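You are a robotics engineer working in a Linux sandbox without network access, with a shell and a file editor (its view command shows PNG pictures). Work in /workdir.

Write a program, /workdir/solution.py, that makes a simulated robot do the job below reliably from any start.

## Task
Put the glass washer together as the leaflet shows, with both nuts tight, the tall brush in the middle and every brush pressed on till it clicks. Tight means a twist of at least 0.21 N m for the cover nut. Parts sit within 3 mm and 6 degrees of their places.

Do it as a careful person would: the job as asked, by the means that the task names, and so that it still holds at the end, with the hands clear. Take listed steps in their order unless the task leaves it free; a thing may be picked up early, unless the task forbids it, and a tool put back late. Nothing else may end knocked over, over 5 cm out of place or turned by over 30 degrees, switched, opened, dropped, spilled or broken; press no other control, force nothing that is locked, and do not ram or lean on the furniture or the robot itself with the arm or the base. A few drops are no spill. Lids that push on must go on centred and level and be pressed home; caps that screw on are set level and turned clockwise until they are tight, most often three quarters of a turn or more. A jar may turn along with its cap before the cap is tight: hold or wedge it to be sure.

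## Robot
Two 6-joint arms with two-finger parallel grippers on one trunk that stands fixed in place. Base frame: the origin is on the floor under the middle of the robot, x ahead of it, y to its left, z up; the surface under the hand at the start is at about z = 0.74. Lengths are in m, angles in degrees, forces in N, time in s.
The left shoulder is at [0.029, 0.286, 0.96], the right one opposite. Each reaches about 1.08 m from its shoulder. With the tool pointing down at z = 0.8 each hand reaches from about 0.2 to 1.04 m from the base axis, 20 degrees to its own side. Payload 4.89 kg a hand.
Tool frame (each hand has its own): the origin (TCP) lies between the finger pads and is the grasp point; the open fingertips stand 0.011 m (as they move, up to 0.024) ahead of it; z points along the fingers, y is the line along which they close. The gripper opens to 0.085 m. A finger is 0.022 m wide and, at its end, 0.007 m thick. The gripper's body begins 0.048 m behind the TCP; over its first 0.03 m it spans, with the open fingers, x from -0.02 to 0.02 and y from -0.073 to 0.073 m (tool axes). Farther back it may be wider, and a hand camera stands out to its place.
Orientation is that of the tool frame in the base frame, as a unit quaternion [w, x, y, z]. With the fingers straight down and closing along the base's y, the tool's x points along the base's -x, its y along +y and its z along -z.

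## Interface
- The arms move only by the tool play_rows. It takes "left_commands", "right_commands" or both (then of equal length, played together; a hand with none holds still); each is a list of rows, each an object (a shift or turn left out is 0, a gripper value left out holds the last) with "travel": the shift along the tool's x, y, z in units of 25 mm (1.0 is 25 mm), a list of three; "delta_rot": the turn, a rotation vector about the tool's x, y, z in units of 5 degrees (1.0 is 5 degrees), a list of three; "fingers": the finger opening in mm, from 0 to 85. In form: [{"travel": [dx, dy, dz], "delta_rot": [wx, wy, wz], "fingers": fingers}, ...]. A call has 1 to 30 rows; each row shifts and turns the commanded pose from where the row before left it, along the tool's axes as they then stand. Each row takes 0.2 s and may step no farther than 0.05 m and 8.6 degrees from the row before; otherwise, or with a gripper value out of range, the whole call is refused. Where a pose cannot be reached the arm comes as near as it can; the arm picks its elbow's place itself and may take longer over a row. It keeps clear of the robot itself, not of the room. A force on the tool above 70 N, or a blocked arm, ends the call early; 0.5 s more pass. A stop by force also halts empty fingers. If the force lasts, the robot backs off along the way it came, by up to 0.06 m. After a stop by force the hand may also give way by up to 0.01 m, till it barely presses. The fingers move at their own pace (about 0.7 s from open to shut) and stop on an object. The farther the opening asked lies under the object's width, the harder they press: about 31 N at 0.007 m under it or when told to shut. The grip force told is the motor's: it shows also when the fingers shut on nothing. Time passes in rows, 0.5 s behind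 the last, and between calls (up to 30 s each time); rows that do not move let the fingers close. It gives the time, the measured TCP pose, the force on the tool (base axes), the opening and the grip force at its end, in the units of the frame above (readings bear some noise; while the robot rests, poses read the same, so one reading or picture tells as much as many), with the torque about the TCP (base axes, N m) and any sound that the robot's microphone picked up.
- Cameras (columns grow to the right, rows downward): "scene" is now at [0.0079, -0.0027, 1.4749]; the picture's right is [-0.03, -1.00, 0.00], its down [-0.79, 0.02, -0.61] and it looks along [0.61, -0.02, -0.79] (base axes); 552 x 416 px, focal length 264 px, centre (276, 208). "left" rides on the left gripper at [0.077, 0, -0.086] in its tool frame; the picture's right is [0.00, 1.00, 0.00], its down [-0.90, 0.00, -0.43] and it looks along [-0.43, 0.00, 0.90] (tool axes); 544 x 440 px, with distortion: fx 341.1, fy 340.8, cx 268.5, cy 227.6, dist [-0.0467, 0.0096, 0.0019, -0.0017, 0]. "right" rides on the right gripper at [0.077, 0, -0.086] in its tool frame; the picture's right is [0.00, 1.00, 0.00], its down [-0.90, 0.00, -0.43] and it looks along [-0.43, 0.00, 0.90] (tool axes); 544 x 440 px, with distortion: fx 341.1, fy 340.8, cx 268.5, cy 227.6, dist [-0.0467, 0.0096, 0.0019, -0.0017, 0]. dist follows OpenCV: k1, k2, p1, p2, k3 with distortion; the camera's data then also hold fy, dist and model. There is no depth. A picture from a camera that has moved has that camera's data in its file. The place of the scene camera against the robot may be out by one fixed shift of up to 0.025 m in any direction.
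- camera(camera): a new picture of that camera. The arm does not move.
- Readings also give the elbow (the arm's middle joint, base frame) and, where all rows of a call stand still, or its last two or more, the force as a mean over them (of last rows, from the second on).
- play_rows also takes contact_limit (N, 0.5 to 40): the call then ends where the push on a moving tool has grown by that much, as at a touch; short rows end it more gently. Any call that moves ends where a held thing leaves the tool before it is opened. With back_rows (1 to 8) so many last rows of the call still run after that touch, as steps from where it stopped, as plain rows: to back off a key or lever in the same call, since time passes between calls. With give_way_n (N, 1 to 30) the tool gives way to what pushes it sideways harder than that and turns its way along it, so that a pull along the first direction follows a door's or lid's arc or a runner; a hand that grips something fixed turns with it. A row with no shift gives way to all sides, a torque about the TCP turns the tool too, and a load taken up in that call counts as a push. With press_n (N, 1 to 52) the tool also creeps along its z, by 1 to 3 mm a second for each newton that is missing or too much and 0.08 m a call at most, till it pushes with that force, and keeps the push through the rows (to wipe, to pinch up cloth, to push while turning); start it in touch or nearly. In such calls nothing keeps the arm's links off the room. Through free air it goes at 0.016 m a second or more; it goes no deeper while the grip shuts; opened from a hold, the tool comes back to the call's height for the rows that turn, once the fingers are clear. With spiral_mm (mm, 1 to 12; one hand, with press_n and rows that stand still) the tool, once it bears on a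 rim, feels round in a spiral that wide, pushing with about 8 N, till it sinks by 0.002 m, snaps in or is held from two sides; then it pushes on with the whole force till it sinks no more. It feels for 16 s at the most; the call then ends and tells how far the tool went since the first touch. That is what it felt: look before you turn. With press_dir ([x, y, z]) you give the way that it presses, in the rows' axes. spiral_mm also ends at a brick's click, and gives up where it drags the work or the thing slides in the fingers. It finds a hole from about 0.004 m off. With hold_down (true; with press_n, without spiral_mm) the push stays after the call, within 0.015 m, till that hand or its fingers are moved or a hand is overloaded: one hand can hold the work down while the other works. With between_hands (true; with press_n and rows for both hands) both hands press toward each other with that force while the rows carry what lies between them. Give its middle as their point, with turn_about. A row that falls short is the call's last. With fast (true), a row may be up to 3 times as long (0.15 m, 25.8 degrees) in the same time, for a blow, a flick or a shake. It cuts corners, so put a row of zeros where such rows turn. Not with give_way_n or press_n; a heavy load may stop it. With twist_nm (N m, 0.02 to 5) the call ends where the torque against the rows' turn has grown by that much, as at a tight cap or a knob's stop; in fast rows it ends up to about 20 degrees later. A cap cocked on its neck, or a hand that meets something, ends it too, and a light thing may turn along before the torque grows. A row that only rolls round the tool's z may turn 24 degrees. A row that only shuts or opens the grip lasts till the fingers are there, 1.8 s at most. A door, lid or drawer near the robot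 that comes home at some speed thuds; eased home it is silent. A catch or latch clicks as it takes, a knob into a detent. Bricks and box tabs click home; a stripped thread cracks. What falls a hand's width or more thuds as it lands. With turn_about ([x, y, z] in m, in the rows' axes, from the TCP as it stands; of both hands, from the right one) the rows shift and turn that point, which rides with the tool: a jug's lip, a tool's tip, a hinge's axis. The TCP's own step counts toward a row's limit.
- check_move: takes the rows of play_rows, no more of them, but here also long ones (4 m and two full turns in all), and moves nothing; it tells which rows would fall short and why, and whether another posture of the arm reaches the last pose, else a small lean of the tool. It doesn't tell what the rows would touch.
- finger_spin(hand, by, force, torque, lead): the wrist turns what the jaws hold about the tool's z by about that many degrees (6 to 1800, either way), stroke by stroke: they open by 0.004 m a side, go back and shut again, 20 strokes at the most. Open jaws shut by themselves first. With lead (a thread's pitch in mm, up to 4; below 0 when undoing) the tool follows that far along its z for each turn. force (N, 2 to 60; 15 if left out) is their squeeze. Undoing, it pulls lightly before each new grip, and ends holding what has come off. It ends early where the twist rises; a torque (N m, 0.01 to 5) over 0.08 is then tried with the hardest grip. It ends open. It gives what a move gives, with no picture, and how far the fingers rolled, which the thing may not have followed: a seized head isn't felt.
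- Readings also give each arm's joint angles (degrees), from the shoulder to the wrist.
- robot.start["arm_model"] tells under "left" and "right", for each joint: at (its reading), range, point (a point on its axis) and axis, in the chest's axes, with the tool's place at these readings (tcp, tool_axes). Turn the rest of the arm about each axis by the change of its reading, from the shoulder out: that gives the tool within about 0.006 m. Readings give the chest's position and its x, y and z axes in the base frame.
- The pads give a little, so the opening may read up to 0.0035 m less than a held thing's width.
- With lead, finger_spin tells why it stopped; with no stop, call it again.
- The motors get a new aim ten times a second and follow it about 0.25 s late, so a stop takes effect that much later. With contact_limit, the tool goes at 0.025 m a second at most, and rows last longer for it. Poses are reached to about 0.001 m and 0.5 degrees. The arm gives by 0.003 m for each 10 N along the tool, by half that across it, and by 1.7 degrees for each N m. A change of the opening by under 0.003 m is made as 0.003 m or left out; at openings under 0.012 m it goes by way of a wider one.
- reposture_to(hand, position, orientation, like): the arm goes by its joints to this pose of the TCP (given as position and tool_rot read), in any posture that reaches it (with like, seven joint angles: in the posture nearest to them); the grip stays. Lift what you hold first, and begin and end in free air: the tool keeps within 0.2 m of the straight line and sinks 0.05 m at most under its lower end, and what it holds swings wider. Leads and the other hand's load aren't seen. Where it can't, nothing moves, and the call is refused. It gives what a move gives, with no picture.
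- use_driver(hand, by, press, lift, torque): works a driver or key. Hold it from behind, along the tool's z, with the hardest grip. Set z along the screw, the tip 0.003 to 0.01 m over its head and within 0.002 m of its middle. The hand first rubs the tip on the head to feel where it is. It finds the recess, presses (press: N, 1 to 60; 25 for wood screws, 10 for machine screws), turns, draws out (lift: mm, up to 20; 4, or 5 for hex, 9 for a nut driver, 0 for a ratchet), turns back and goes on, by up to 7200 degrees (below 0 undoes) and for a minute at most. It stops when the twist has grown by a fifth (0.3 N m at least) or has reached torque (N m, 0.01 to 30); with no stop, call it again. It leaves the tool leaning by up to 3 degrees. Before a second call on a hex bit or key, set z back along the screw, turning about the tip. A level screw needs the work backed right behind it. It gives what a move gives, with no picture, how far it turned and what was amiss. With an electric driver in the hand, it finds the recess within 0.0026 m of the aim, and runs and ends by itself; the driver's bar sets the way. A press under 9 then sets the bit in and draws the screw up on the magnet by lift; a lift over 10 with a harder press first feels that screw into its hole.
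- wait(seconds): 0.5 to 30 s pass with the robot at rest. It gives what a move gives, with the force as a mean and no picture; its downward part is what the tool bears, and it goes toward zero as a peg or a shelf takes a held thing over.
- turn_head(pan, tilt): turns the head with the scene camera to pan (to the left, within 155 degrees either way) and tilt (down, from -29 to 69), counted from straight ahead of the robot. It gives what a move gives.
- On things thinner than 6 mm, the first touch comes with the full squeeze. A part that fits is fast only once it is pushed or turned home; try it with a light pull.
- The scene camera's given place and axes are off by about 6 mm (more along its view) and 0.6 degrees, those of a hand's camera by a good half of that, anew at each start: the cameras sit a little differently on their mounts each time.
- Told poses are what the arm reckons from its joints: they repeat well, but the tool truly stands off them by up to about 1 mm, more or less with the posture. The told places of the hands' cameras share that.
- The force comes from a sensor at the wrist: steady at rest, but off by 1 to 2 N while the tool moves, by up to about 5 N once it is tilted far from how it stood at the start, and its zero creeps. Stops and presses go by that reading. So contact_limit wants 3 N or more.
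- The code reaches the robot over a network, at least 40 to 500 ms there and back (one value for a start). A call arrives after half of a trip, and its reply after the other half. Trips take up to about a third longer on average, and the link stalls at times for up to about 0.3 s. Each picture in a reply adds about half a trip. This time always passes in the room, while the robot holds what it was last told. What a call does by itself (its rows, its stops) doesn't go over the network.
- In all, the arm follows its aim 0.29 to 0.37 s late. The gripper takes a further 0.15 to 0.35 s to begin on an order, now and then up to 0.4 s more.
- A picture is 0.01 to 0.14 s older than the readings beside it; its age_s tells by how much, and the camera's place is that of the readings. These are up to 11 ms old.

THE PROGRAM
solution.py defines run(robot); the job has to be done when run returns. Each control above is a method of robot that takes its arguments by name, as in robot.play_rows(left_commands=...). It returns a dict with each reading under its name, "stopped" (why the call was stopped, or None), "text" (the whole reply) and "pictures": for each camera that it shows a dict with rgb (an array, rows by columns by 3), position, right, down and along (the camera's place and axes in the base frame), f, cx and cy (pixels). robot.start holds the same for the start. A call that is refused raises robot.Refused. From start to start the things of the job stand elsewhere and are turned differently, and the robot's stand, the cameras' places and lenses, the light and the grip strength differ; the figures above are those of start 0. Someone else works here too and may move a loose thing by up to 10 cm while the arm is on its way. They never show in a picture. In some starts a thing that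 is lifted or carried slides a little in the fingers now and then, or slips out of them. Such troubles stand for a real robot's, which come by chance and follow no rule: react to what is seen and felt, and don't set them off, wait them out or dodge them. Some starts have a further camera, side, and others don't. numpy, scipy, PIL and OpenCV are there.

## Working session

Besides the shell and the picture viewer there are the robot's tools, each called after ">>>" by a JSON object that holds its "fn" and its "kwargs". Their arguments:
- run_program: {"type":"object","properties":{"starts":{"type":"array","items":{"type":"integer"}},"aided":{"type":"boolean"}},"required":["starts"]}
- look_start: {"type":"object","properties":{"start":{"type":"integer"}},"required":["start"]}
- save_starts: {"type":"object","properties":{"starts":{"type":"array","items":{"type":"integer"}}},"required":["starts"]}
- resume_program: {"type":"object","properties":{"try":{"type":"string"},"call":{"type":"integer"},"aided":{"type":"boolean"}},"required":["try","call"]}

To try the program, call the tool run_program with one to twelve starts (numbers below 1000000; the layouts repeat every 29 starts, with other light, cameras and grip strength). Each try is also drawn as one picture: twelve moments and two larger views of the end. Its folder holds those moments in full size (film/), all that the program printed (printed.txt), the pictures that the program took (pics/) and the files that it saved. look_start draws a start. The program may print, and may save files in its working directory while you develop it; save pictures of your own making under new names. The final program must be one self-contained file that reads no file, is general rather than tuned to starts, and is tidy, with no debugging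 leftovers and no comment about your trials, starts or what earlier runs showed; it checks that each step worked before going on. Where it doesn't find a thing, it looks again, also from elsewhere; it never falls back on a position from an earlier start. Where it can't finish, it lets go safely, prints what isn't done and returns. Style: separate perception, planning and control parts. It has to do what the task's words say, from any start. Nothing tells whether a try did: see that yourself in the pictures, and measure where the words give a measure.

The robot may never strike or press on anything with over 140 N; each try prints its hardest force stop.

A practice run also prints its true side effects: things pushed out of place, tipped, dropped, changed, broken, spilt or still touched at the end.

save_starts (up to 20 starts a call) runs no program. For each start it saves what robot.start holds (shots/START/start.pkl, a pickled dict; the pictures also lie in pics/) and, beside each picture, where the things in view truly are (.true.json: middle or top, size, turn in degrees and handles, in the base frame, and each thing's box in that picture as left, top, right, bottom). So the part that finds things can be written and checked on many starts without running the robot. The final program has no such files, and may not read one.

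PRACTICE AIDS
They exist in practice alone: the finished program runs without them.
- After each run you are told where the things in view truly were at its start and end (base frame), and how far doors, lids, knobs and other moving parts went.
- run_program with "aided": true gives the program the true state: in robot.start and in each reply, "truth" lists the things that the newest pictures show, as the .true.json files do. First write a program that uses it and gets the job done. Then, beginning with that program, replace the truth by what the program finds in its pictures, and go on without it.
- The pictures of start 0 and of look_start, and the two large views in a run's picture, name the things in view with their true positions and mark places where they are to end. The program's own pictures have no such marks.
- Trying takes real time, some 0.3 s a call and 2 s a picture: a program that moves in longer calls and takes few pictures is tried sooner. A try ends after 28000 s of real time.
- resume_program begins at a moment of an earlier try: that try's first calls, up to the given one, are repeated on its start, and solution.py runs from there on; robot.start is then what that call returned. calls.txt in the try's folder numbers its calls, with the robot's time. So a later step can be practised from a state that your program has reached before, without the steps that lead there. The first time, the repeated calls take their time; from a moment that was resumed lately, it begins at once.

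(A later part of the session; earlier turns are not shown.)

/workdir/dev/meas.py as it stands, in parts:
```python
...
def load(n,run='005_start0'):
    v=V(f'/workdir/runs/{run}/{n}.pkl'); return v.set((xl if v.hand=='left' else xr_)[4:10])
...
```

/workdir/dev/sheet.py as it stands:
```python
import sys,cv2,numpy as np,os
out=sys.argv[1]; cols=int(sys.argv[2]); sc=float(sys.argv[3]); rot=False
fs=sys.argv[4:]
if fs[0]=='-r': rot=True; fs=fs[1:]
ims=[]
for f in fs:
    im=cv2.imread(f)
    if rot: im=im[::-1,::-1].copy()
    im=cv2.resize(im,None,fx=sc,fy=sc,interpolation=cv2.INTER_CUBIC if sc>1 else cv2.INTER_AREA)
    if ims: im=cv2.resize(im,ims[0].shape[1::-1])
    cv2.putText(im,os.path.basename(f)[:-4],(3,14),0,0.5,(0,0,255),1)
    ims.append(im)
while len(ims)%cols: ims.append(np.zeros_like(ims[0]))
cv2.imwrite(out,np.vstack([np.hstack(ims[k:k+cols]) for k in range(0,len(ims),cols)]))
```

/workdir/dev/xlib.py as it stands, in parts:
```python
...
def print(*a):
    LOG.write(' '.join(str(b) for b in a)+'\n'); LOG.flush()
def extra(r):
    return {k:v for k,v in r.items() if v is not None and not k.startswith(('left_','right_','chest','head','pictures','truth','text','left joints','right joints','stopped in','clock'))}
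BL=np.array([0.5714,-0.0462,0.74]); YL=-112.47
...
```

```bash
cd /workdir/runs/011*; cut -c1-330 log.txt | grep -v '^\(left_\|right_\|chest\)' | sed "s/{'stopped': \"stopped in row . (.* hand): the force on the tool changed.*/TOUCH/; s/, (\[0.[0-9]*, -\?0.[0-9]*, 0.766\], [-0-9.]*, 90, \[0.74, 0.792\])//g" | tail -n +13; tail -1 calls.txt; python3 ../../dev/sheet.py /tmp/a.png 4 0.85 -r tup.png tA1.png tB1.png tA3.png thover.png tpr.png sup.png sA.png sB0.png sB2.png shover.png soff.png
```

```text
touch [ 0.5718 -0.0461  0.9371] F [0.7, 0.5, 0.9] T [-0.01, -0.1, 0.01] gap 0.0519 30.7 t 152.1 TOUCH
P [ 0.5714 -0.0462  0.933 ]
spiral8 [ 0.5718 -0.0461  0.9371] F [0.7, 0.5, 0.9] T [-0.01, -0.1, 0.01] gap 0.0519 30.7 t 152.1 TOUCH
[([0.572, -0.046, 0.879], -89.0, 1, [0.801, 0.957])]
press12 [ 0.5714 -0.0463  0.9366] F [0.0, 1.0, 12.3] T [0.11, -0.1, 0.02] gap 0.0519 30.7 t 154.6 
press16 [ 0.5716 -0.0466  0.9363] F [-0.6, 1.4, 16.6] T [0.19, -0.04, 0.01] gap 0.0519 30.9 t 156.9 
press20 [ 0.5713 -0.0462  0.9358] F [-3.0, 2.0, 20.6] T [0.17, 0.03, 0.01] gap 0.0519 31.2 t 159.3 {'heard': 'snap'}
press26 [ 0.5712 -0.0463  0.9358] F [-1.5, 2.7, 24.9] T [0.17, 0.02, 0.0] gap 0.0519 31.4 t 161.6 
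[([0.572, -0.046, 0.878], -89.0, 1, [0.8, 0.956])]
move err left [ 0.5712 -0.0463  0.9478] [  0.1   0.1 -11.7] [0.0001 0.1146 0.0001] [31.3, 30.4, 0.0, 82.1, 112.9, 90.4, 31.2] {}
pull [ 0.5713 -0.0462  0.9361] F [0.6, 0.1, 0.6] T [-0.02, -0.21, -0.01] gap 0.0519 30.6 t 162.9 
[([0.571, -0.046, 0.789], 31.0, 0, [0.76, 0.819]), ([0.545, 0.019, 0.789], 33.0, 0, [0.76, 0.818]), ([0.598, -0.11, 0.789], 18.0, 0, [0.76, 0.818]), ([0.506, -0.072, 0.789], 178.0, 0, [0.76, 0.818]), ([0.637, -0.019, 0.789], -56.0, 0, [0.76, 0.818]), ([0.571, -0.045, 0.785], -113.0, 0, [0.772, 0.798])]
move err left [ 0.5714 -0.0462  1.093 ] [  1.1  -0.3 -12.3] [0.0005 0.4584 0.0005] [31.2, 26.3, 0.0, 66.4, 92.8, 90.1, 31.1] {}
[([0.571, -0.046, 0.878], -89.0, 0, [0.8, 0.955])]
move err left [0.5 0.3 1.1] [  0.3  -0.4 -10.9] [0.1146 0.4584 0.3438] [-1.7, -6.8, 0.0, 104.1, 96.8, 90.1, -1.3] {}
move err left [0.6605 0.3676 0.918 ] [ -1.8076   0.9362 -11.9   ] [ 0.2212  0.9186 -0.0833] [-7.9, 21.5, 0.0, 100.2, 120.9, 90.3, -6.9] {}
move err left [0.6605 0.3676 0.918 ] [ -1.8076   1.0362 -11.9   ] [ 0.2171  0.6913 -0.0521] [-7.9, 21.5, 0.0, 100.3, 121.1, 90.3, -5.8] {}
move err left [0.6605 0.3676 0.768 ] [ -3.0076   1.3362 -11.8   ] [ 0.2171  0.6913 -0.0521] [-7.9, 35.2, 0.0, 106.6, 141.0, 90.3, -5.9] {}
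grip [0.6577 0.3688 0.7612] F [-1.0, -0.6, 11.6] T [-0.1, -0.11, 0.0] gap 0.0516 28.8 t 175.1 
move err left [0.6605 0.3676 0.968 ] [ -1.8076   0.8362 -12.6   ] [0.1006 0.8039 0.0624] [-7.8, 18.3, 0.0, 96.5, 114.1, 90.3, -5.8] {}
up [0.6588 0.368  0.9558] F [-0.4, -0.2, -1.3] T [0.02, -0.06, 0.0] gap 0.0516 29.0 t 178.3 
[([0.571, -0.046, 0.878], -89.0, 0, [0.8, 0.955]), ([0.674, 0.368, 0.961], -56.0, 90, [0.934, 0.987])]
move err right [ 0.5    -0.099   1.1762] [-1.6     0.0949 -1.1665] [-0.4393  0.062   0.1498] [2.2, -6.1, 0.0, 101.7, 97.5, 45.5, 2.9] {}
move err left [0.6605 0.3676 1.018 ] [ -0.4076   0.4362 -12.2   ] [0.2146 0.5311 0.2057] [-7.8, 15.9, 0.0, 92.0, 107.4, 90.3, -51.6] {}
move err left [0.5  0.1  1.08] [  0.7   0.  -10.8] [-0.      0.8104  0.3242] [21.6, 6.1, 0.0, 94.2, 99.6, 89.6, -68.1] {}
move err left [0.5  0.   1.08] [  0.9  -0.2 -11.1] [0.1031 0.7539 0.1262] [14.1, 5.0, 0.0, 109.9, 128.0, 46.7, -70.3] {}
[([0.571, -0.046, 0.878], -89.0, 0, [0.8, 0.955]), ([0.501, -0.007, 1.083], 90.0, 45, [1.024, 1.142])]
[14.1, 5.0, 0.0, 109.9, 128.0, 46.7, -70.3] [2.1, -6.2, 0.0, 101.9, 97.7, 45.2, 2.9]
move err right [ 0.5    -0.0354  1.1125] [-1.6    -0.0447 -1.2269] [-0.2273  0.1058  0.0438] [10.0, -0.4, 0.0, 108.0, 117.2, 46.0, 13.8] {}
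b at [ 0.4984 -0.0354  1.1113] F [1.4, -0.4, -0.3] T [0.06, 0.14, 0.13] gap 0.0804 0.0 t 191.4 
b grip [ 0.4983 -0.0357  1.1119] F [0.3, 0.1, 2.6] T [-0.04, 0.08, 0.08] gap 0.0519 31.1 t 193.2 
a [ 0.5013 -0.      1.0681] F [-0.1, -0.1, -3.3] T [0.07, -0.08, -0.01] gap 0.0516 28.7 t 193.2 
b holds [ 0.4981 -0.0356  1.1114] F [1.4, -0.5, -0.1] T [0.01, 0.13, 0.12] gap 0.0519 30.6 t 194.7 
move err left [0.5    0.0566 1.1366] [  1.4     -0.4685 -10.9685] [0.1031 0.7539 0.1262] [7.4, -1.9, 0.0, 106.6, 111.5, 45.5, -79.4] {}
move err left [0.5  0.35 1.1 ] [ 0.6  0.4 -9.6] [0.3438 0.573  0.2292] [-8.2, -8.2, 0.0, 105.2, 96.4, 90.4, -8.0] {}
move err right [ 0.5092 -0.0716  1.053 ] [-1.1456  0.181  -1.4   ] [ 0.0219 -0.1125  0.2602] [24.2, 9.2, 0.0, 93.4, 102.8, 90.0, 2.0] {}
move err right [ 0.5092 -0.0716  0.919 ] [-1.2456 -0.619  -1.4   ] [-0.2031 -0.1562  0.2602] [24.3, 16.2, 0.0, 105.9, 122.2, 90.2, 2.0] {}
[([0.571, -0.046, 0.878], -89.0, 0, [0.8, 0.955]), ([0.511, -0.072, 0.876], 112.0, 0, [0.818, 0.934])]
touch [ 0.5081 -0.072   0.9167] F [0.5, -0.2, 2.0] T [0.06, 0.01, 0.01] gap 0.0519 30.7 t 204.1 TOUCH
P [ 0.5092 -0.0716  0.893 ]
spiral8 [ 0.5078 -0.0735  0.9008] F [0.4, -1.2, 3.8] T [0.06, 0.1, -0.01] gap 0.0519 30.9 t 211.4 {'stopped': 'stopped in row 3 (right hand): it sank and bears again, or is held from two sides; the commanded pose is now the measured one', 'the right tool went since the first touch': [-0.0002, -0.0015, -0.0158]}
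[([0.571, -0.046, 0.878], -89.0, 0, [0.8, 0.955]), ([0.509, -0.072, 0.86], 112.0, 3, [0.8, 0.919])]
press12 [ 0.5079 -0.0731  0.8996] F [-0.9, -1.8, 13.2] T [-0.06, 0.21, 0.0] gap 0.0519 31.2 t 213.8 
press16 [ 0.5081 -0.0731  0.8991] F [-1.9, -2.2, 15.4] T [-0.1, 0.1, -0.01] gap 0.0519 30.4 t 216.2 {'heard': 'snap'}
press20 [ 0.5082 -0.0731  0.8991] F [-3.3, -3.0, 20.3] T [-0.08, 0.12, 0.01] gap 0.0519 31.3 t 218.5 
press26 [ 0.5083 -0.0731  0.899 ] F [-5.3, -3.8, 27.7] T [-0.12, 0.1, 0.02] gap 0.0519 30.8 t 220.8 
[([0.571, -0.046, 0.878], -89.0, 0, [0.8, 0.955]), ([0.51, -0.072, 0.858], 112.0, 3, [0.799, 0.917])]
move err right [ 0.5083 -0.0731  0.911 ] [ -0.1  -0.6 -10.7] [-0.0454 -0.3594 -0.0038] [23.5, 17.3, 0.0, 107.6, 125.1, 88.7, 0.9] {}
pull [ 0.5082 -0.0737  0.9003] F [3.0, -1.9, 1.4] T [-0.15, -0.2, -0.01] gap 0.0519 30.5 t 222.2 
[([0.571, -0.046, 0.789], 31.0, 0, [0.76, 0.818]), ([0.545, 0.019, 0.789], 33.0, 0, [0.76, 0.818]), ([0.598, -0.11, 0.789], 18.0, 0, [0.76, 0.818]), ([0.507, -0.072, 0.79], 178.0, 2, [0.76, 0.821]), ([0.637, -0.019, 0.789], -56.0, 0, [0.76, 0.818]), ([0.571, -0.045, 0.785], -113.0, 0, [0.772, 0.798])]
move err right [ 0.5092 -0.0716  1.053 ] [  0.4544  -0.919  -10.9   ] [0.18   0.2694 0.0021] [23.3, 9.6, 0.0, 94.3, 103.7, 88.3, 0.8] {}
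[([0.571, -0.046, 0.878], -89.0, 0, [0.8, 0.955]), ([0.507, -0.072, 0.858], 111.0, 0, [0.8, 0.915])]
152 225.1 s camera
```

View /tmp/a.png

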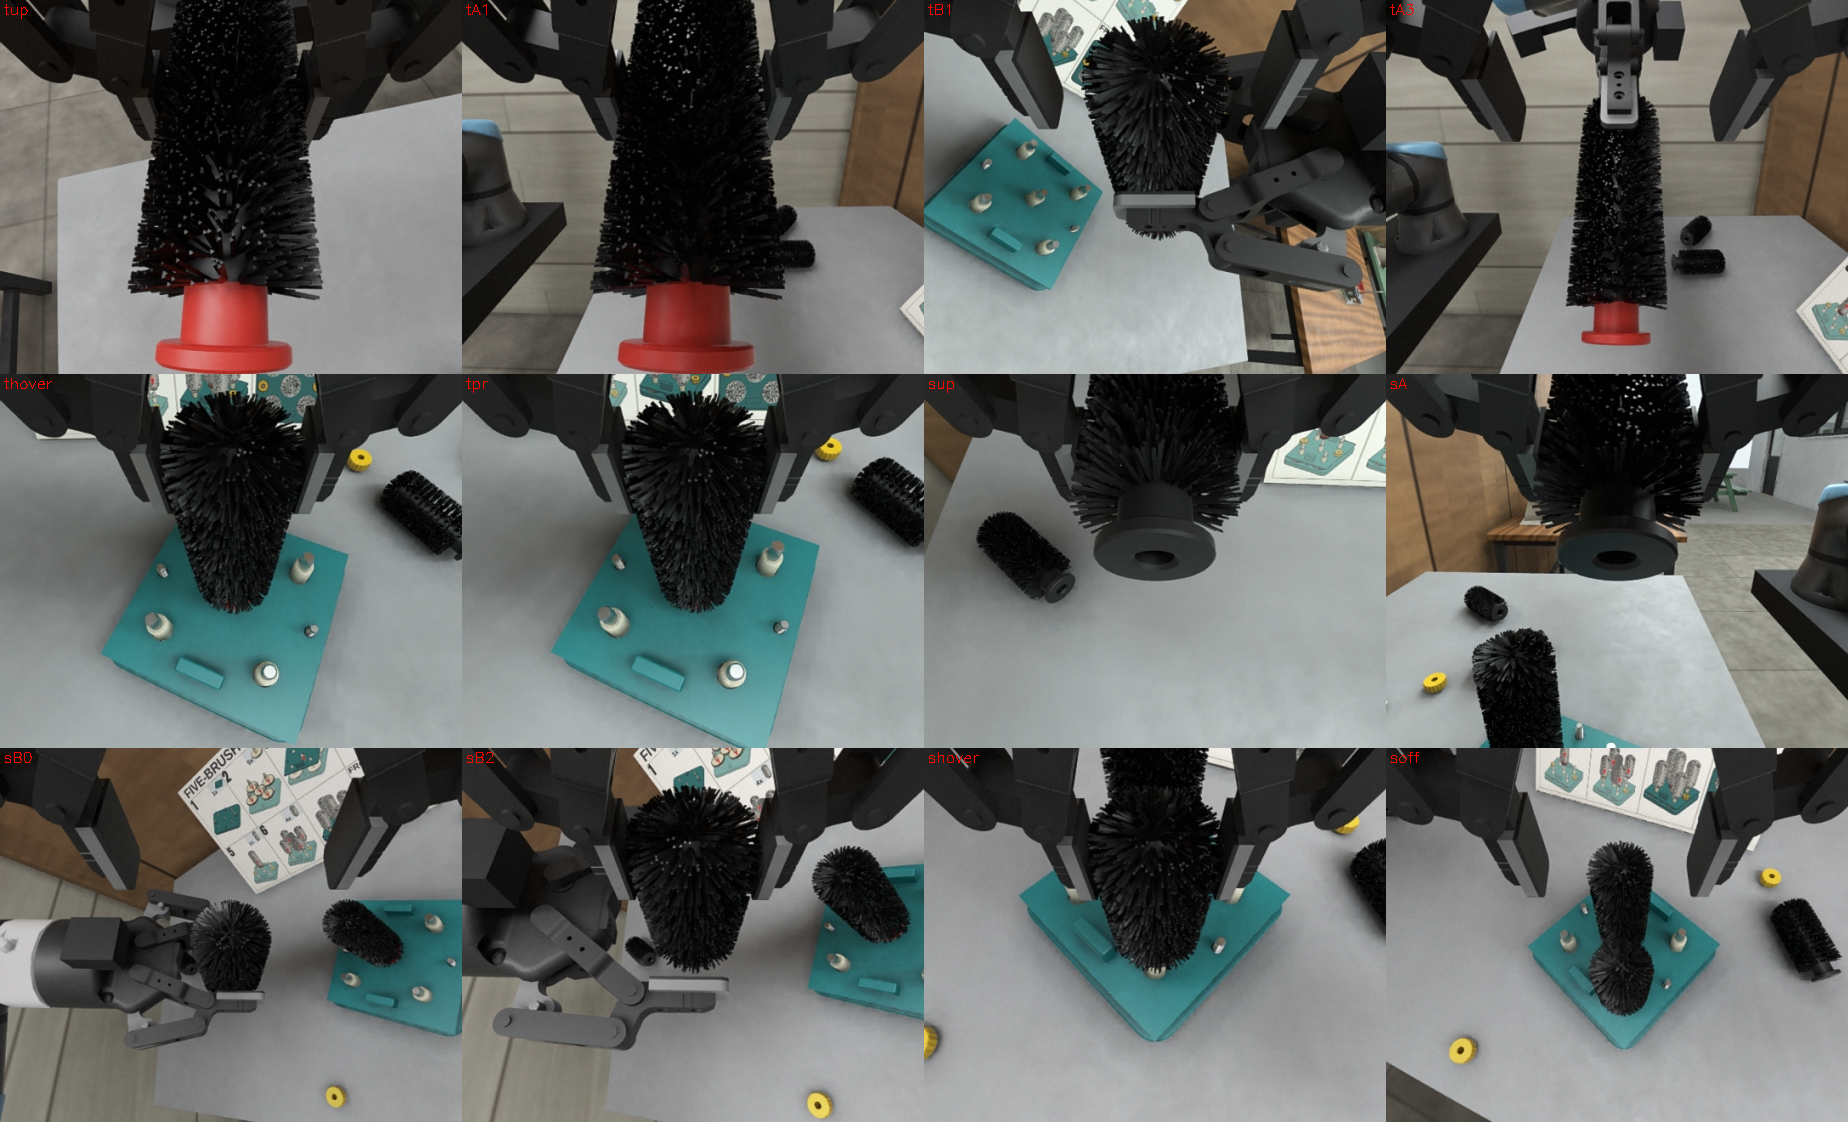

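```bash
cd /workdir; python3 - <<'E'
import pickle,numpy as np,cv2
ims=[]
for s in range(40):
    d=pickle.load(open(f'shots/{s}/start.pkl','rb'))
    h='right' if s%2 and s not in (13,19) or s==22 else 'left'
    im=d['pictures'][h]['rgb'][::-1,::-1,::-1]
    im=cv2.resize(im,(240,194),interpolation=cv2.INTER_AREA); cv2.putText(im,str(s),(100,14),0,0.5,(0,0,255),1); ims.append(im)
cv2.imwrite('/tmp/a.png',np.vstack([np.hstack(ims[k:k+8]) for k in range(0,40,8)]))
print({(d['pictures'][h]['f'],d['pictures'][h]['cx'],d['pictures'][h]['rgb'].shape) for s in range(40) for d in [pickle.load(open(f'shots/{s}/start.pkl','rb'))] for h in ('left','right')})
d=pickle.load(open('runs/011_start0/shover.pkl','rb')); print(d['taken'], d['text'])
E
```

```text
{(341.1, 268.5, (440, 544, 3))}
 taken
```

View /tmp/a.png

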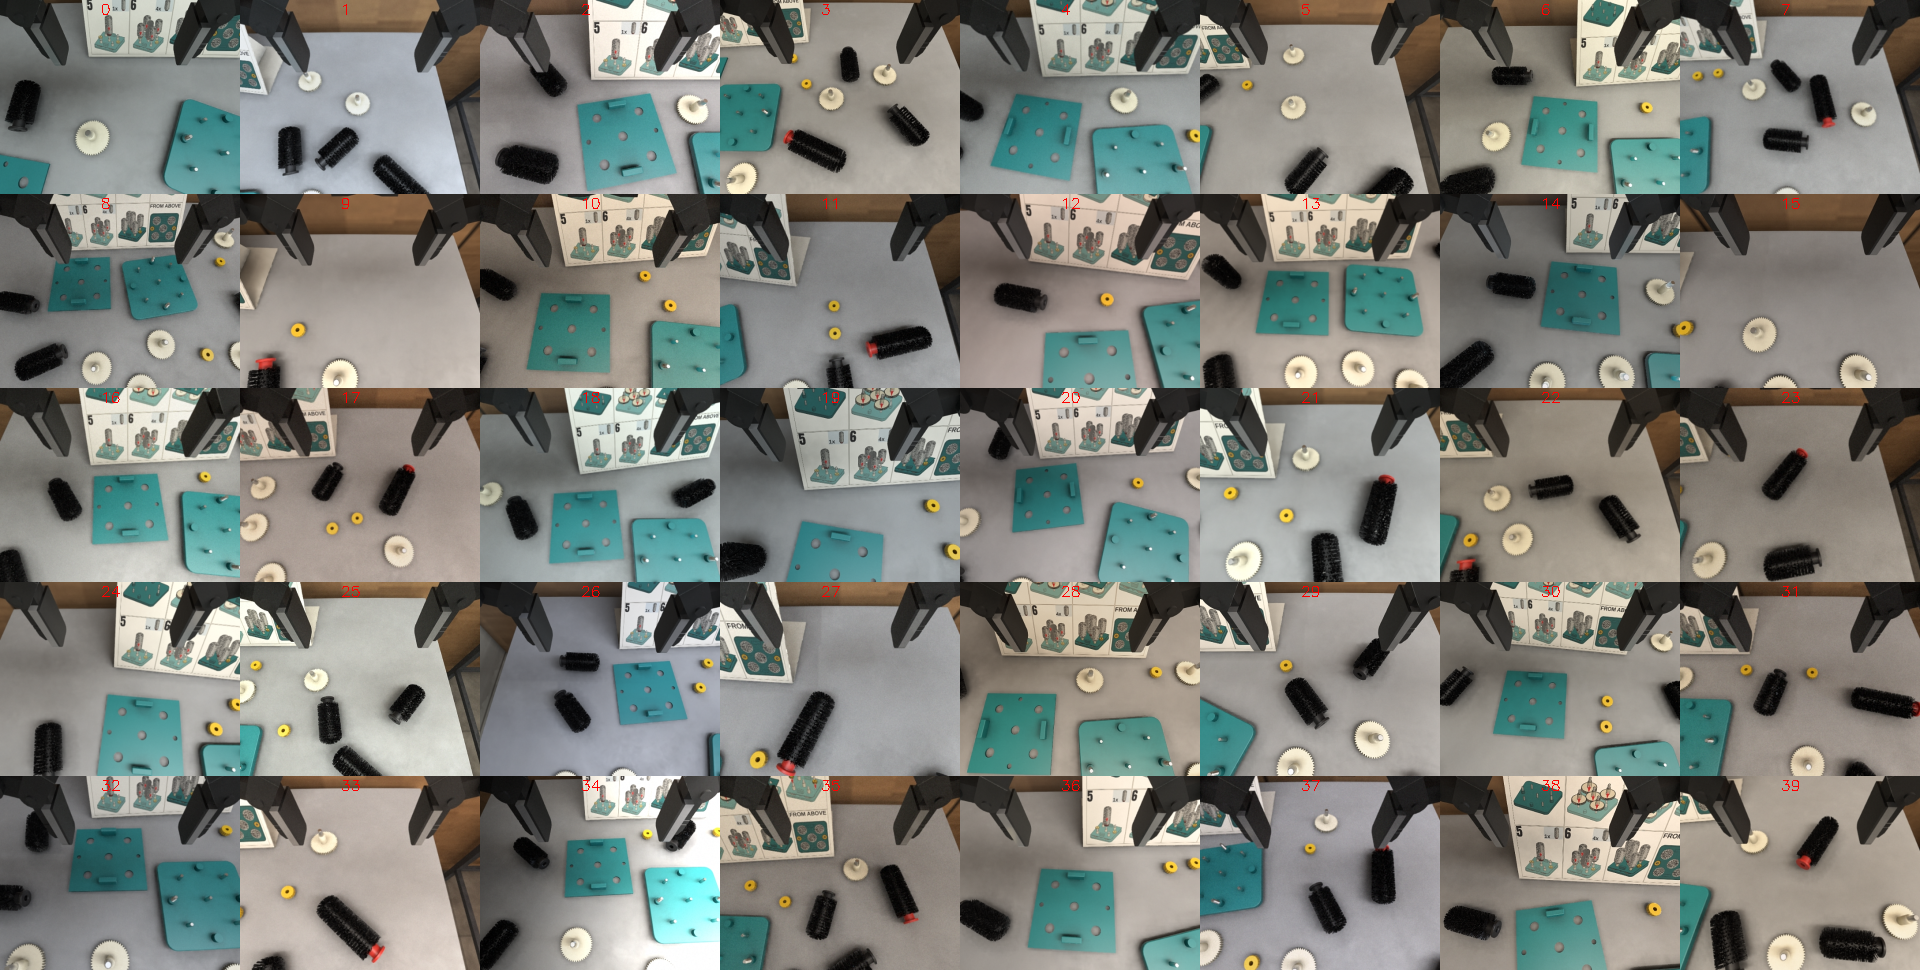

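```bash
mkdir -p /workdir/src; cd /workdir/src; cat > p0_head.py <<'E'
"""Assembles the five-brush glass washer as its leaflet shows.

Order of work: five gears, the cover, both nuts, the tall brush, the four short brushes.
Everything is found with the two hand cameras. The file has these parts:

    geometry    poses, and the shapes of the parts and of the hand
    perception  pictures in, places of things out
    planning    which hand, which grip, which way
    control     the robot's calls
    job         the steps, their checks and their retries

Lengths are in metres, angles in degrees, forces in newtons.
"""
from dataclasses import dataclass, field
from itertools import product

import cv2
import numpy as np
from scipy import ndimage
from scipy.optimize import least_squares
from scipy.spatial import cKDTree
from scipy.spatial.transform import Rotation

E
cat > p1_geometry.py <<'E'

# ======================================================================================
# Geometry
# ======================================================================================

SIDES = {"left": 1, "right": -1}
FINGERS_DOWN = np.diag([-1.0, 1.0, -1.0])
CAMERA_PLACE = np.array([0.077, 0.0, -0.086])    # in the tool's frame
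CAMERA_AXIS = np.array([-0.431, 0.0, 0.902])
OPEN = 0.085


def turn(axis, degrees):
    """The rotation matrix about the axis "x", "y" or "z"."""
    c, s = np.cos(np.radians(degrees)), np.sin(np.radians(degrees))
    return np.array({"x": [[1, 0, 0], [0, c, -s], [0, s, c]],
                     "y": [[c, 0, s], [0, 1, 0], [-s, 0, c]],
                     "z": [[c, -s, 0], [s, c, 0], [0, 0, 1]]}[axis], dtype=float)


def wrap(angle, period=360.0):
    return (angle + period / 2) % period - period / 2


def heading(vector):
    return float(np.degrees(np.arctan2(vector[1], vector[0])))


def unit(vector):
    return np.asarray(vector, float) / np.linalg.norm(vector, axis=-1, keepdims=True)


@dataclass
class Frame:
    """A place and its axes (the columns of a matrix)."""
    origin: np.ndarray
    axes: np.ndarray = field(default_factory=lambda: np.eye(3))

    def __post_init__(self):
        self.origin = np.array(self.origin, float)

    def __call__(self, points):
        return np.asarray(points, float) @ self.axes.T + self.origin

    def __matmul__(self, other):
        return Frame(self(other.origin), self.axes @ other.axes)

    @property
    def inverse(self):
        return Frame(-self.origin @ self.axes, self.axes.T)

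    @property
    def yaw(self):
        return heading(self.axes[:, 0])

    @property
    def tilt(self):
        return float(np.degrees(np.arccos(np.clip(self.axes[2, 2], -1, 1))))

    def nudged(self, step):
        """Shifted by step[:3] along its own axes and turned by the rotation vector step[3:]."""
        return self @ Frame(step[:3], Rotation.from_rotvec(step[3:]).as_matrix())


def upright(x, y, z, yaw=0.0):
    return Frame([x, y, z], turn("z", yaw))


def pose(position, yaw=0.0, pitch=0.0, roll=0.0):
    """A tool pose. All angles 0: fingers down, camera toward the robot. Yaw counts whole turns."""
    return np.array([*position, yaw, pitch, roll], float)


def tool_frame(tool_pose):
    yaw, pitch, roll = tool_pose[3:]
    return Frame(tool_pose[:3], turn("z", yaw) @ turn("y", -pitch) @ turn("x", roll) @ FINGERS_DOWN)


def pose_of(frame, near_yaw):
    yaw, pitch, roll = Rotation.from_matrix(frame.axes @ FINGERS_DOWN).as_euler("ZYX", degrees=True)
    return pose(frame.origin, near_yaw + wrap(yaw - near_yaw), -pitch, roll)


def raised(tool_pose, height):
    return tool_pose + np.array([0, 0, height, 0, 0, 0])


def at_height(tool_pose, z):
    return raised(tool_pose, z - tool_pose[2])


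def advanced(tool_pose, distance):
    """The pose moved along the fingers."""
    return pose(tool_frame(tool_pose)([0, 0, distance]), *tool_pose[3:])


def viewing_pose(target, distance, yaw=0.0, pitch=0.0):
    """The tool pose at which the hand camera looks at the target from that distance."""
    axes = tool_frame(pose([0, 0, 0], yaw, pitch)).axes
    return pose(np.asarray(target) - axes @ (CAMERA_AXIS * distance + CAMERA_PLACE), yaw, pitch)

E
cat > p4_control.py <<'E'

# ======================================================================================
# Control
# ======================================================================================

class Trouble(Exception):
    """A step went wrong in a way that looking again and retrying may mend."""


class Hand:
    """One arm with its gripper and camera.

    Rows continue from the commanded pose, which the robot does not report. `aim` is the
    estimate of it, kept true by the measured pose after each move.
    """
    ROW_SHIFT, ROW_TURN, CALL_ROWS = 0.045, 8.0, 30

    def __init__(self, robot, side):
        self.robot, self.side = robot, side
        self.reading = robot.start
        self.aim = pose([0, 0, 0])
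        self.aim = self.measured
        self.mount = Mount(robot.start["pictures"][side], tool_frame(self.aim))

    @property
    def measured(self):
        w, x, y, z = self.reading[f"{self.side}_tool_rot"]
        axes = Rotation.from_quat([x, y, z, w]).as_matrix()
        return pose_of(Frame(self.reading[f"{self.side}_position"], axes), self.aim[3])

    @property
    def gap(self):
        return self.reading[f"{self.side}_finger_gap"]

    @property
    def force(self):
        return np.array(self.reading[f"{self.side}_force"])

    @property
    def torque(self):
        return np.array(self.reading[f"{self.side}_wrist_torque"])

    @property
    def stop(self):
        return self.reading["stopped"] or ""

    def holds(self, width):
        squeezing = self.reading[f"{self.side}_grasp_force"] > 8
        return squeezing and width - 0.004 < self.gap < width + 0.003

    def look(self):
        picture = self.robot.camera(camera=self.side)["pictures"][self.side]
        return View(picture, self.mount, self.gap)

    def _play(self, rows, **options):
        self.reading = self.robot.play_rows(**{f"{self.side}_commands": rows}, **options)

    def _steps(self, waypoints, pace):
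        steps, last = [], self.aim
        for goal in waypoints:
            count = max(np.linalg.norm(goal[:3] - last[:3]) / self.ROW_SHIFT,
                        np.abs(goal[3:] - last[3:]).sum() / self.ROW_TURN, 1e-6) / pace
            steps += list(np.linspace(last, goal, int(np.ceil(count)) + 1)[1:])
            last = goal
        return steps

    def _rows(self, steps):
        frames = [tool_frame(p) for p in [self.aim, *steps]]
        changes = [a.inverse @ b for a, b in zip(frames, frames[1:])]
        return [{"travel": (c.origin / 0.025).tolist(),
                 "delta_rot": (Rotation.from_matrix(c.axes).as_rotvec(degrees=True) / 5).tolist()}
                for c in changes]

    def _take_measured_as_aim(self, steps):
        """After an early stop; the steps tell which whole turn the yaw is in."""
        actual = tool_frame(self.measured)
        self.aim = min(steps, key=lambda p: np.linalg.norm(p[:3] - actual.origin)
                       + 0.1 * np.linalg.norm(tool_frame(p).axes - actual.axes))
        self.aim = self.measured

    def _follow(self, waypoints, fingers=None, pace=1.0, **options):
        """Plays the way through the waypoints. Tells whether it got to the end."""
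        steps = self._steps(waypoints, pace)
        for first in range(0, len(steps), self.CALL_ROWS):
            part = steps[first:first + self.CALL_ROWS]
            rows = self._rows(part)
            if fingers is not None and first == 0:
                rows[0]["fingers"] = fingers * 1000
            self._play(rows, **options)
            if self.stop or "out of reach" in self.reading["text"]:
                self._take_measured_as_aim([self.aim, *part])
                return False
            self.aim = part[-1]
        return True

    def move(self, *waypoints, fingers=None, pace=1.0, tolerance=0.004):
        """Goes through free air, and mends the end pose if it is off by more than the tolerance."""
        for _ in range(3):
            if not self._follow(waypoints, fingers, pace):
                raise Trouble(f"the {self.side} hand did not get there: {self.stop or 'out of reach'}")
            error = self.measured - self.aim
            shift, angle = np.linalg.norm(error[:3]), np.abs(error[3:]).max()
            self.aim = self.aim + error * np.repeat([1 if shift > 0.0013 else 0.35,
                                                     1 if angle > 0.7 else 0.35], 3)
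            if shift < tolerance and angle < 0.7:
                return
            waypoints, fingers = waypoints[-1:], None

    def feel_to(self, goal, limit=5.0):
        """Goes slowly in a straight line. Tells whether it touched something on the way."""
        start = self.aim
        if self._follow([goal], contact_limit=limit):
            return False
        if "force on the tool changed" not in self.stop:
            raise Trouble(f"the {self.side} hand was stopped: {self.stop or 'out of reach'}")
        way = goal - start
        self.aim = start + way * (self.measured[:3] - start[:3]) @ way[:3] / (way[:3] @ way[:3])
        return True

    def set_fingers(self, opening):
        self._play([{"fingers": float(np.clip(opening, 0, OPEN)) * 1000}])

    def grip(self, width):
        """Shuts the fingers firmly on a thing that wide. Tells whether they hold it."""
        self.set_fingers(width - 0.010)
        return self.holds(width)

E
cat > ../dev/tmp_view.py <<'E'
class Mount:
    def __init__(s,pic,tool): pass
class View:
    def __init__(s,pic,mount,gap): s.pic=pic; s.gap=gap
E
cat > ../dev/collect.py <<'E'
import pickle
def run(robot):
    H={s:Hand(robot,s) for s in SIDES}; out=[]; seen={}
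    def shot(h,tag,**k):
        r=robot.camera(camera=h.side)
        for t in r['truth']:
            key=[q for q in seen if q[0]==t['name'] and np.linalg.norm(np.subtract(q[1],t['centre']))<0.01]
            if not key: seen[(t['name'],tuple(t['centre']))]=t
        out.append(dict(tag=tag,side=h.side,pic=r['pictures'][h.side],gap=h.gap,truth=r['truth'],pose=h.measured,**k))
    def cam(x,y,z,pitch):
        return viewing_pose([x,y,z],0,0,pitch)
    park={s:pose([0.42,0.48*g,1.08]) for s,g in SIDES.items()}
    for s,h in H.items(): h.move(at_height(h.aim,1.08),park[s])
    for s,pts in (('left',[(0.40,0.42),(0.66,0.42),(0.66,0.12),(0.40,0.12)]),('right',[(0.40,-0.48),(0.66,-0.48),(0.66,-0.18),(0.40,-0.18)])):
        for x,y in pts: H[s].move(cam(x,y,1.18,-15)); shot(H[s],'survey')
        H[s].move(park[s])
    things=list(seen.values())
    B=[t for t in things if 'base' in t['name']][0]['centre']; B=[B[0],B[1],0.76]
    for s,g in SIDES.items():
        h=H[s]
        for yaw,pitch,d in [(70,0,0.26),(0,-25,0.25),(0,15,0.30),(-70,10,0.26),(-140,-10,0.26)]:
            h.move(viewing_pose(B,d,yaw*g,pitch)); shot(h,'calib')
        h.move(at_height(h.aim,1.05),park[s])
    for s,g in SIDES.items():
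        h=H[s]
        for t in sorted(things,key=lambda t:t['centre'][1]):
            c=t['centre']
            if (c[1]>0)!=(g>0) or t['name'] in('leaflet','glass washer base'): continue
            if t['name'].endswith('brush'): views=[(0.31,-25),(0.31,5)]
            elif t['name']=='gear cover': views=[(0.28,-15)]
            else: views=[(0.28,0)]
            for d,pitch in views:
                p=viewing_pose([c[0],c[1],0.755],d,0,pitch)
                try: h.move(*([at_height(h.aim,1.03),at_height(p,1.03)] if max(p[0],h.aim[0])>0.68 and np.linalg.norm(p[:2]-h.aim[:2])>0.08 else []),p)
                except Trouble as e: pass
                shot(h,t['name'],target=t)
        h.move(at_height(h.aim,1.08),park[s])
    pickle.dump(dict(shots=out,things=things,start=robot.start),open('data.pkl','wb'))
E
cd ..; cat src/p0_head.py src/p1_geometry.py dev/tmp_view.py src/p4_control.py dev/collect.py > solution.py
```

```text
(no output)
```

>>> {"fn": "run_program", "kwargs": {"starts": [34,4,15,26,12,9], "aided": true}}

```text
start 34: the program ran to its end; ended at 124 s after 80 calls; force stops 0; side effects: none; picture: runs/012_start34/film.png
truly, at the start (base frame, m): glass washer base middle [0.56, -0.098, 0.767], turned -89.0 degrees; brush gear middle [0.398, -0.014, 0.769], turned 115.0 degrees; brush gear middle [0.464, 0.172, 0.769], turned 172.0 degrees; brush gear middle [0.904, -0.396, 0.769], turned 112.0 degrees; brush gear middle [0.395, -0.308, 0.769], turned -62.0 degrees; brush gear middle [0.715, -0.411, 0.769], turned -38.0 degrees; gear cover middle [0.67, 0.125, 0.753], turned -87.0 degrees; tall brush middle [0.496, -0.629, 0.766], turned -53.0 degrees; short brush middle [0.549, -0.459, 0.766], turned 139.0 degrees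; short brush middle [0.76, -0.125, 0.766], turned -41.0 degrees; short brush middle [0.697, 0.314, 0.766], turned 51.0 degrees; short brush middle [0.458, 0.353, 0.766], turned -33.0 degrees; cover nut middle [0.785, -0.262, 0.749], turned 154.0 degrees; cover nut middle [0.774, -0.029, 0.749], turned -17.0 degrees
truly, at the end (base frame, m): glass washer base middle [0.56, -0.098, 0.767], turned -89.0 degrees; brush gear middle [0.398, -0.014, 0.769], turned 115.0 degrees; brush gear middle [0.464, 0.172, 0.769], turned 172.0 degrees; brush gear middle [0.904, -0.396, 0.769], turned 112.0 degrees; brush gear middle [0.395, -0.308, 0.769], turned -62.0 degrees; brush gear middle [0.715, -0.411, 0.769], turned -38.0 degrees; gear cover middle [0.67, 0.125, 0.753], turned -87.0 degrees; tall brush middle [0.496, -0.629, 0.766], turned -53.0 degrees; short brush middle [0.549, -0.459, 0.766], turned 139.0 degrees; short brush middle [0.76, -0.125, 0.766], turned -41.0 degrees; short brush middle [0.697, 0.314, 0.766], turned 51.0 degrees; short brush middle [0.458, 0.353, 0.766], turned -33.0 degrees; cover nut middle [0.785, -0.262, 0.749], turned 154.0 degrees; cover nut middle [0.774, -0.029, 0.749], turned -17.0 degrees

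start 4: the program ran to its end; ended at 139 s after 80 calls; force stops 0; side effects: none; picture: runs/012_start4/film.png
truly, at the start (base frame, m): glass washer base middle [0.47, -0.068, 0.767], turned -86.0 degrees; brush gear middle [0.637, -0.055, 0.769], turned 6.0 degrees; brush gear middle [0.4, 0.346, 0.769], turned 153.0 degrees; brush gear middle [0.734, -0.392, 0.769], turned 163.0 degrees; brush gear middle [0.31, -0.186, 0.769], turned -163.0 degrees; brush gear middle [0.278, -0.011, 0.769], turned -9.0 degrees; gear cover middle [0.554, 0.156, 0.753], turned -9.0 degrees; tall brush middle [0.517, -0.468, 0.766], turned 49.0 degrees; short brush middle [0.37, -0.475, 0.766], turned 64.0 degrees; short brush middle [0.405, -0.33, 0.766], turned 11.0 degrees; short brush middle [0.6, 0.327, 0.798], turned -71.0 degrees; short brush middle [0.5, 0.35, 0.798], turned -109.0 degrees; cover nut middle [0.543, -0.212, 0.749], turned -50.0 degrees; cover nut middle [0.592, -0.323, 0.749], turned 43.0 degrees; leaflet middle [0.812, -0.042, 0.873], turned -88.0 degrees
truly, at the end (base frame, m): glass washer base middle [0.47, -0.068, 0.767], turned -86.0 degrees; brush gear middle [0.637, -0.055, 0.769], turned 6.0 degrees; brush gear middle [0.4, 0.346, 0.769], turned 153.0 degrees; brush gear middle [0.734, -0.392, 0.769], turned 163.0 degrees; brush gear middle [0.31, -0.186, 0.769], turned -163.0 degrees; brush gear middle [0.278, -0.011, 0.769], turned -9.0 degrees; gear cover middle [0.554, 0.156, 0.753], turned -9.0 degrees; tall brush middle [0.517, -0.468, 0.766], turned 49.0 degrees; short brush middle [0.37, -0.475, 0.766], turned 64.0 degrees; short brush middle [0.405, -0.33, 0.766], turned 11.0 degrees; short brush middle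 [0.6, 0.327, 0.798], turned -71.0 degrees; short brush middle [0.5, 0.35, 0.798], turned -109.0 degrees; cover nut middle [0.543, -0.212, 0.749], turned -50.0 degrees; cover nut middle [0.592, -0.323, 0.749], turned 43.0 degrees

start 15: the program ran to its end; ended at 113 s after 80 calls; force stops 0; side effects: none; picture: runs/012_start15/film.png
truly, at the start (base frame, m): glass washer base middle [0.46, 0.0, 0.767], turned -90.0 degrees; brush gear middle [0.318, 0.173, 0.769], turned -171.0 degrees; brush gear middle [0.288, 0.278, 0.769], turned 51.0 degrees; brush gear middle [0.587, -0.458, 0.769], turned 72.0 degrees; brush gear middle [0.55, -0.308, 0.769], turned 152.0 degrees; brush gear middle [0.664, -0.259, 0.769], turned -95.0 degrees; gear cover middle [0.567, 0.223, 0.753], turned -94.0 degrees; tall brush middle [0.402, -0.182, 0.818], turned -136.0 degrees; short brush middle [0.419, -0.335, 0.766], turned -170.0 degrees; short brush middle [0.518, -0.176, 0.766], turned -48.0 degrees; short brush middle [0.533, 0.448, 0.766], turned -76.0 degrees; short brush middle [0.361, 0.424, 0.766], turned -22.0 degrees; cover nut middle [0.618, 0.079, 0.749], turned 80.0 degrees; cover nut middle [0.673, -0.095, 0.749], turned -10.0 degrees; leaflet middle [0.789, 0.166, 0.873], turned -89.0 degrees
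truly, at the end (base frame, m): glass washer base middle [0.46, 0.0, 0.767], turned -90.0 degrees; brush gear middle [0.318, 0.173, 0.769], turned -171.0 degrees; brush gear middle [0.288, 0.278, 0.769], turned 51.0 degrees; brush gear middle [0.587, -0.458, 0.769], turned 72.0 degrees; brush gear middle [0.55, -0.308, 0.769], turned 152.0 degrees; brush gear middle [0.664, -0.259, 0.769], turned -95.0 degrees; gear cover middle [0.567, 0.223, 0.753], turned -94.0 degrees; tall brush middle [0.402, -0.182, 0.818], turned -136.0 degrees; short brush middle [0.419, -0.335, 0.766], turned -170.0 degrees; short brush middle [0.518, -0.176, 0.766], turned -48.0 degrees; short brush middle [0.533, 0.448, 0.766], turned -76.0 degrees; short brush middle [0.361, 0.424, 0.766], turned -22.0 degrees; cover nut middle [0.618, 0.079, 0.749], turned 80.0 degrees; cover nut middle [0.673, -0.095, 0.749], turned -10.0 degrees

start 26: the program ran to its end; ended at 124 s after 80 calls; force stops 0; side effects: none; picture: runs/012_start26/film.png
truly, at the start (base frame, m): glass washer base middle [0.534, -0.007, 0.767], turned -13.0 degrees; brush gear middle [0.534, 0.286, 0.769], turned 96.0 degrees; brush gear middle [0.527, 0.418, 0.769], turned -169.0 degrees; brush gear middle [0.818, -0.082, 0.769], turned -36.0 degrees; brush gear middle [0.562, -0.283, 0.769], turned 169.0 degrees; brush gear middle [0.568, -0.446, 0.769], turned 125.0 degrees; gear cover middle [0.766, 0.206, 0.753], turned -85.0 degrees; tall brush middle [0.692, -0.186, 0.766], turned 61.0 degrees; short brush middle [0.703, -0.433, 0.766], turned -151.0 degrees; short brush middle [0.857, -0.25, 0.766], turned 160.0 degrees; short brush middle [0.844, 0.401, 0.766], turned -92.0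 degrees; short brush middle [0.699, 0.413, 0.766], turned -141.0 degrees; cover nut middle [0.851, 0.009, 0.749], turned 131.0 degrees; cover nut middle [0.769, 0.056, 0.749], turned -56.0 degrees
truly, at the end (base frame, m): glass washer base middle [0.534, -0.007, 0.767], turned -13.0 degrees; brush gear middle [0.534, 0.286, 0.769], turned 96.0 degrees; brush gear middle [0.527, 0.418, 0.769], turned -169.0 degrees; brush gear middle [0.818, -0.082, 0.769], turned -36.0 degrees; brush gear middle [0.562, -0.283, 0.769], turned 169.0 degrees; brush gear middle [0.568, -0.446, 0.769], turned 125.0 degrees; gear cover middle [0.766, 0.206, 0.753], turned -85.0 degrees; tall brush middle [0.692, -0.186, 0.766], turned 61.0 degrees; short brush middle [0.703, -0.433, 0.766], turned -151.0 degrees; short brush middle [0.857, -0.25, 0.766], turned 160.0 degrees; short brush middle [0.844, 0.401, 0.766], turned -92.0 degrees; short brush middle [0.699, 0.413, 0.766], turned -141.0 degrees; cover nut middle [0.851, 0.009, 0.749], turned 131.0 degrees

start 12: the program ran to its end; ended at 135 s after 80 calls; force stops 0; side effects: none; picture: runs/012_start12/film.png
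truly, at the start (base frame, m): glass washer base middle [0.538, -0.161, 0.767], turned 7.0 degrees; brush gear middle [0.28, 0.154, 0.769], turned -79.0 degrees; brush gear middle [0.282, 0.022, 0.769], turned 179.0 degrees; brush gear middle [0.747, -0.286, 0.769], turned -25.0 degrees; brush gear middle [0.563, -0.472, 0.769], turned 175.0 degrees; brush gear middle [0.366, -0.397, 0.769], turned -123.0 degrees; gear cover middle [0.479, 0.061, 0.753], turned -88.0 degrees; tall brush middle [0.55, -0.556, 0.766], turned 132.0 degrees; short brush middle [0.42, -0.554, 0.766], turned 160.0 degrees; short brush middle [0.492, -0.388, 0.766], turned 174.0 degrees; short brush middle [0.639, 0.215, 0.766], turned 79.0 degrees; short brush middle [0.379, 0.274, 0.766], turned -137.0 degrees; cover nut middle [0.641, 0.019, 0.749], turned 130.0 degrees; cover nut middle [0.596, -0.332, 0.749], turned -14.0 degrees; leaflet middle [0.821, 0.001, 0.873], turned -98.0 degrees
truly, at the end (base frame, m): glass washer base middle [0.538, -0.161, 0.767], turned 7.0 degrees; brush gear middle [0.28, 0.154, 0.769], turned -79.0 degrees; brush gear middle [0.282, 0.022, 0.769], turned 179.0 degrees; brush gear middle [0.747, -0.286, 0.769], turned -25.0 degrees; brush gear middle [0.563, -0.472, 0.769], turned 175.0 degrees; brush gear middle [0.366, -0.397, 0.769], turned -123.0 degrees; gear cover middle [0.479, 0.061, 0.753], turned -88.0 degrees; tall brush middle [0.55, -0.556, 0.766], turned 132.0 degrees; short brush middle [0.42, -0.554, 0.766], turned 160.0 degrees; short brush middle [0.492, -0.388, 0.766], turned 174.0 degrees; short brush middle [0.639, 0.215, 0.766], turned 79.0 degrees; short brush middle [0.379, 0.274, 0.766], turned -137.0 degrees; cover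 nut middle [0.641, 0.019, 0.749], turned 130.0 degrees; cover nut middle [0.596, -0.332, 0.749], turned -14.0 degrees

start 9: the program ran to its end; ended at 125 s after 80 calls; force stops 0; side effects: none; picture: runs/012_start9/film.png
truly, at the start (base frame, m): glass washer base middle [0.446, 0.037, 0.767], turned -88.0 degrees; brush gear middle [0.327, 0.206, 0.769], turned 6.0 degrees; brush gear middle [0.3, 0.315, 0.769], turned -100.0 degrees; brush gear middle [0.423, -0.148, 0.769], turned 150.0 degrees; brush gear middle [0.298, -0.186, 0.769], turned -124.0 degrees; brush gear middle [0.575, -0.264, 0.769], turned 26.0 degrees; gear cover middle [0.582, 0.273, 0.753], turned -82.0 degrees; tall brush middle [0.532, -0.128, 0.766], turned -171.0 degrees; short brush middle [0.453, -0.373, 0.766], turned -57.0 degrees; short brush middle [0.451, -0.256, 0.766], turned 158.0 degrees; short brush middle [0.628, 0.459, 0.766], turned 78.0 degrees; short brush middle [0.47, 0.459, 0.766], turned 116.0 degrees; cover nut middle [0.669, -0.165, 0.749], turned 45.0 degrees; cover nut middle [0.659, 0.055, 0.749], turned -97.0 degrees; leaflet middle [0.825, 0.161, 0.873], turned -93.0 degrees
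truly, at the end (base frame, m): glass washer base middle [0.446, 0.037, 0.767], turned -88.0 degrees; brush gear middle [0.327, 0.206, 0.769], turned 6.0 degrees; brush gear middle [0.3, 0.315, 0.769], turned -100.0 degrees; brush gear middle [0.423, -0.148, 0.769], turned 150.0 degrees; brush gear middle [0.298, -0.186, 0.769], turned -124.0 degrees; brush gear middle [0.575, -0.264, 0.769], turned 26.0 degrees; gear cover middle [0.582, 0.273, 0.753], turned -82.0 degrees; tall brush middle [0.532, -0.128, 0.766], turned -171.0 degrees; short brush middle [0.453, -0.373, 0.766], turned -57.0 degrees; short brush middle [0.451, -0.256, 0.766], turned 158.0 degrees; short brush middle [0.628, 0.459, 0.766], turned 78.0 degrees; short brush middle [0.47, 0.459, 0.766], turned 116.0 degrees; cover nut middle [0.669, -0.165, 0.749], turned 45.0 degrees; cover nut middle [0.659, 0.055, 0.749], turned -97.0 degrees
```

```bash
cd /workdir; ls runs; python3 - <<'E'
import pickle,glob,numpy as np,cv2
d=pickle.load(open(glob.glob('runs/*_start34/data.pkl')[0],'rb'))
ims=[cv2.resize(s['pic']['rgb'][::-1,::-1,::-1],(272,220),interpolation=cv2.INTER_AREA) for s in d['shots']]
while len(ims)%7: ims.append(ims[0]*0)
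cv2.imwrite('/tmp/a.png',np.vstack([np.hstack(ims[k:k+7]) for k in range(0,len(ims),7)]))
E
```

```text
003_start3
004_start0
005_start0
006_start0
007_start0
008_start0
009_start0
010_start0
011_start0
012_start12
012_start15
012_start26
012_start34
012_start4
012_start9
```

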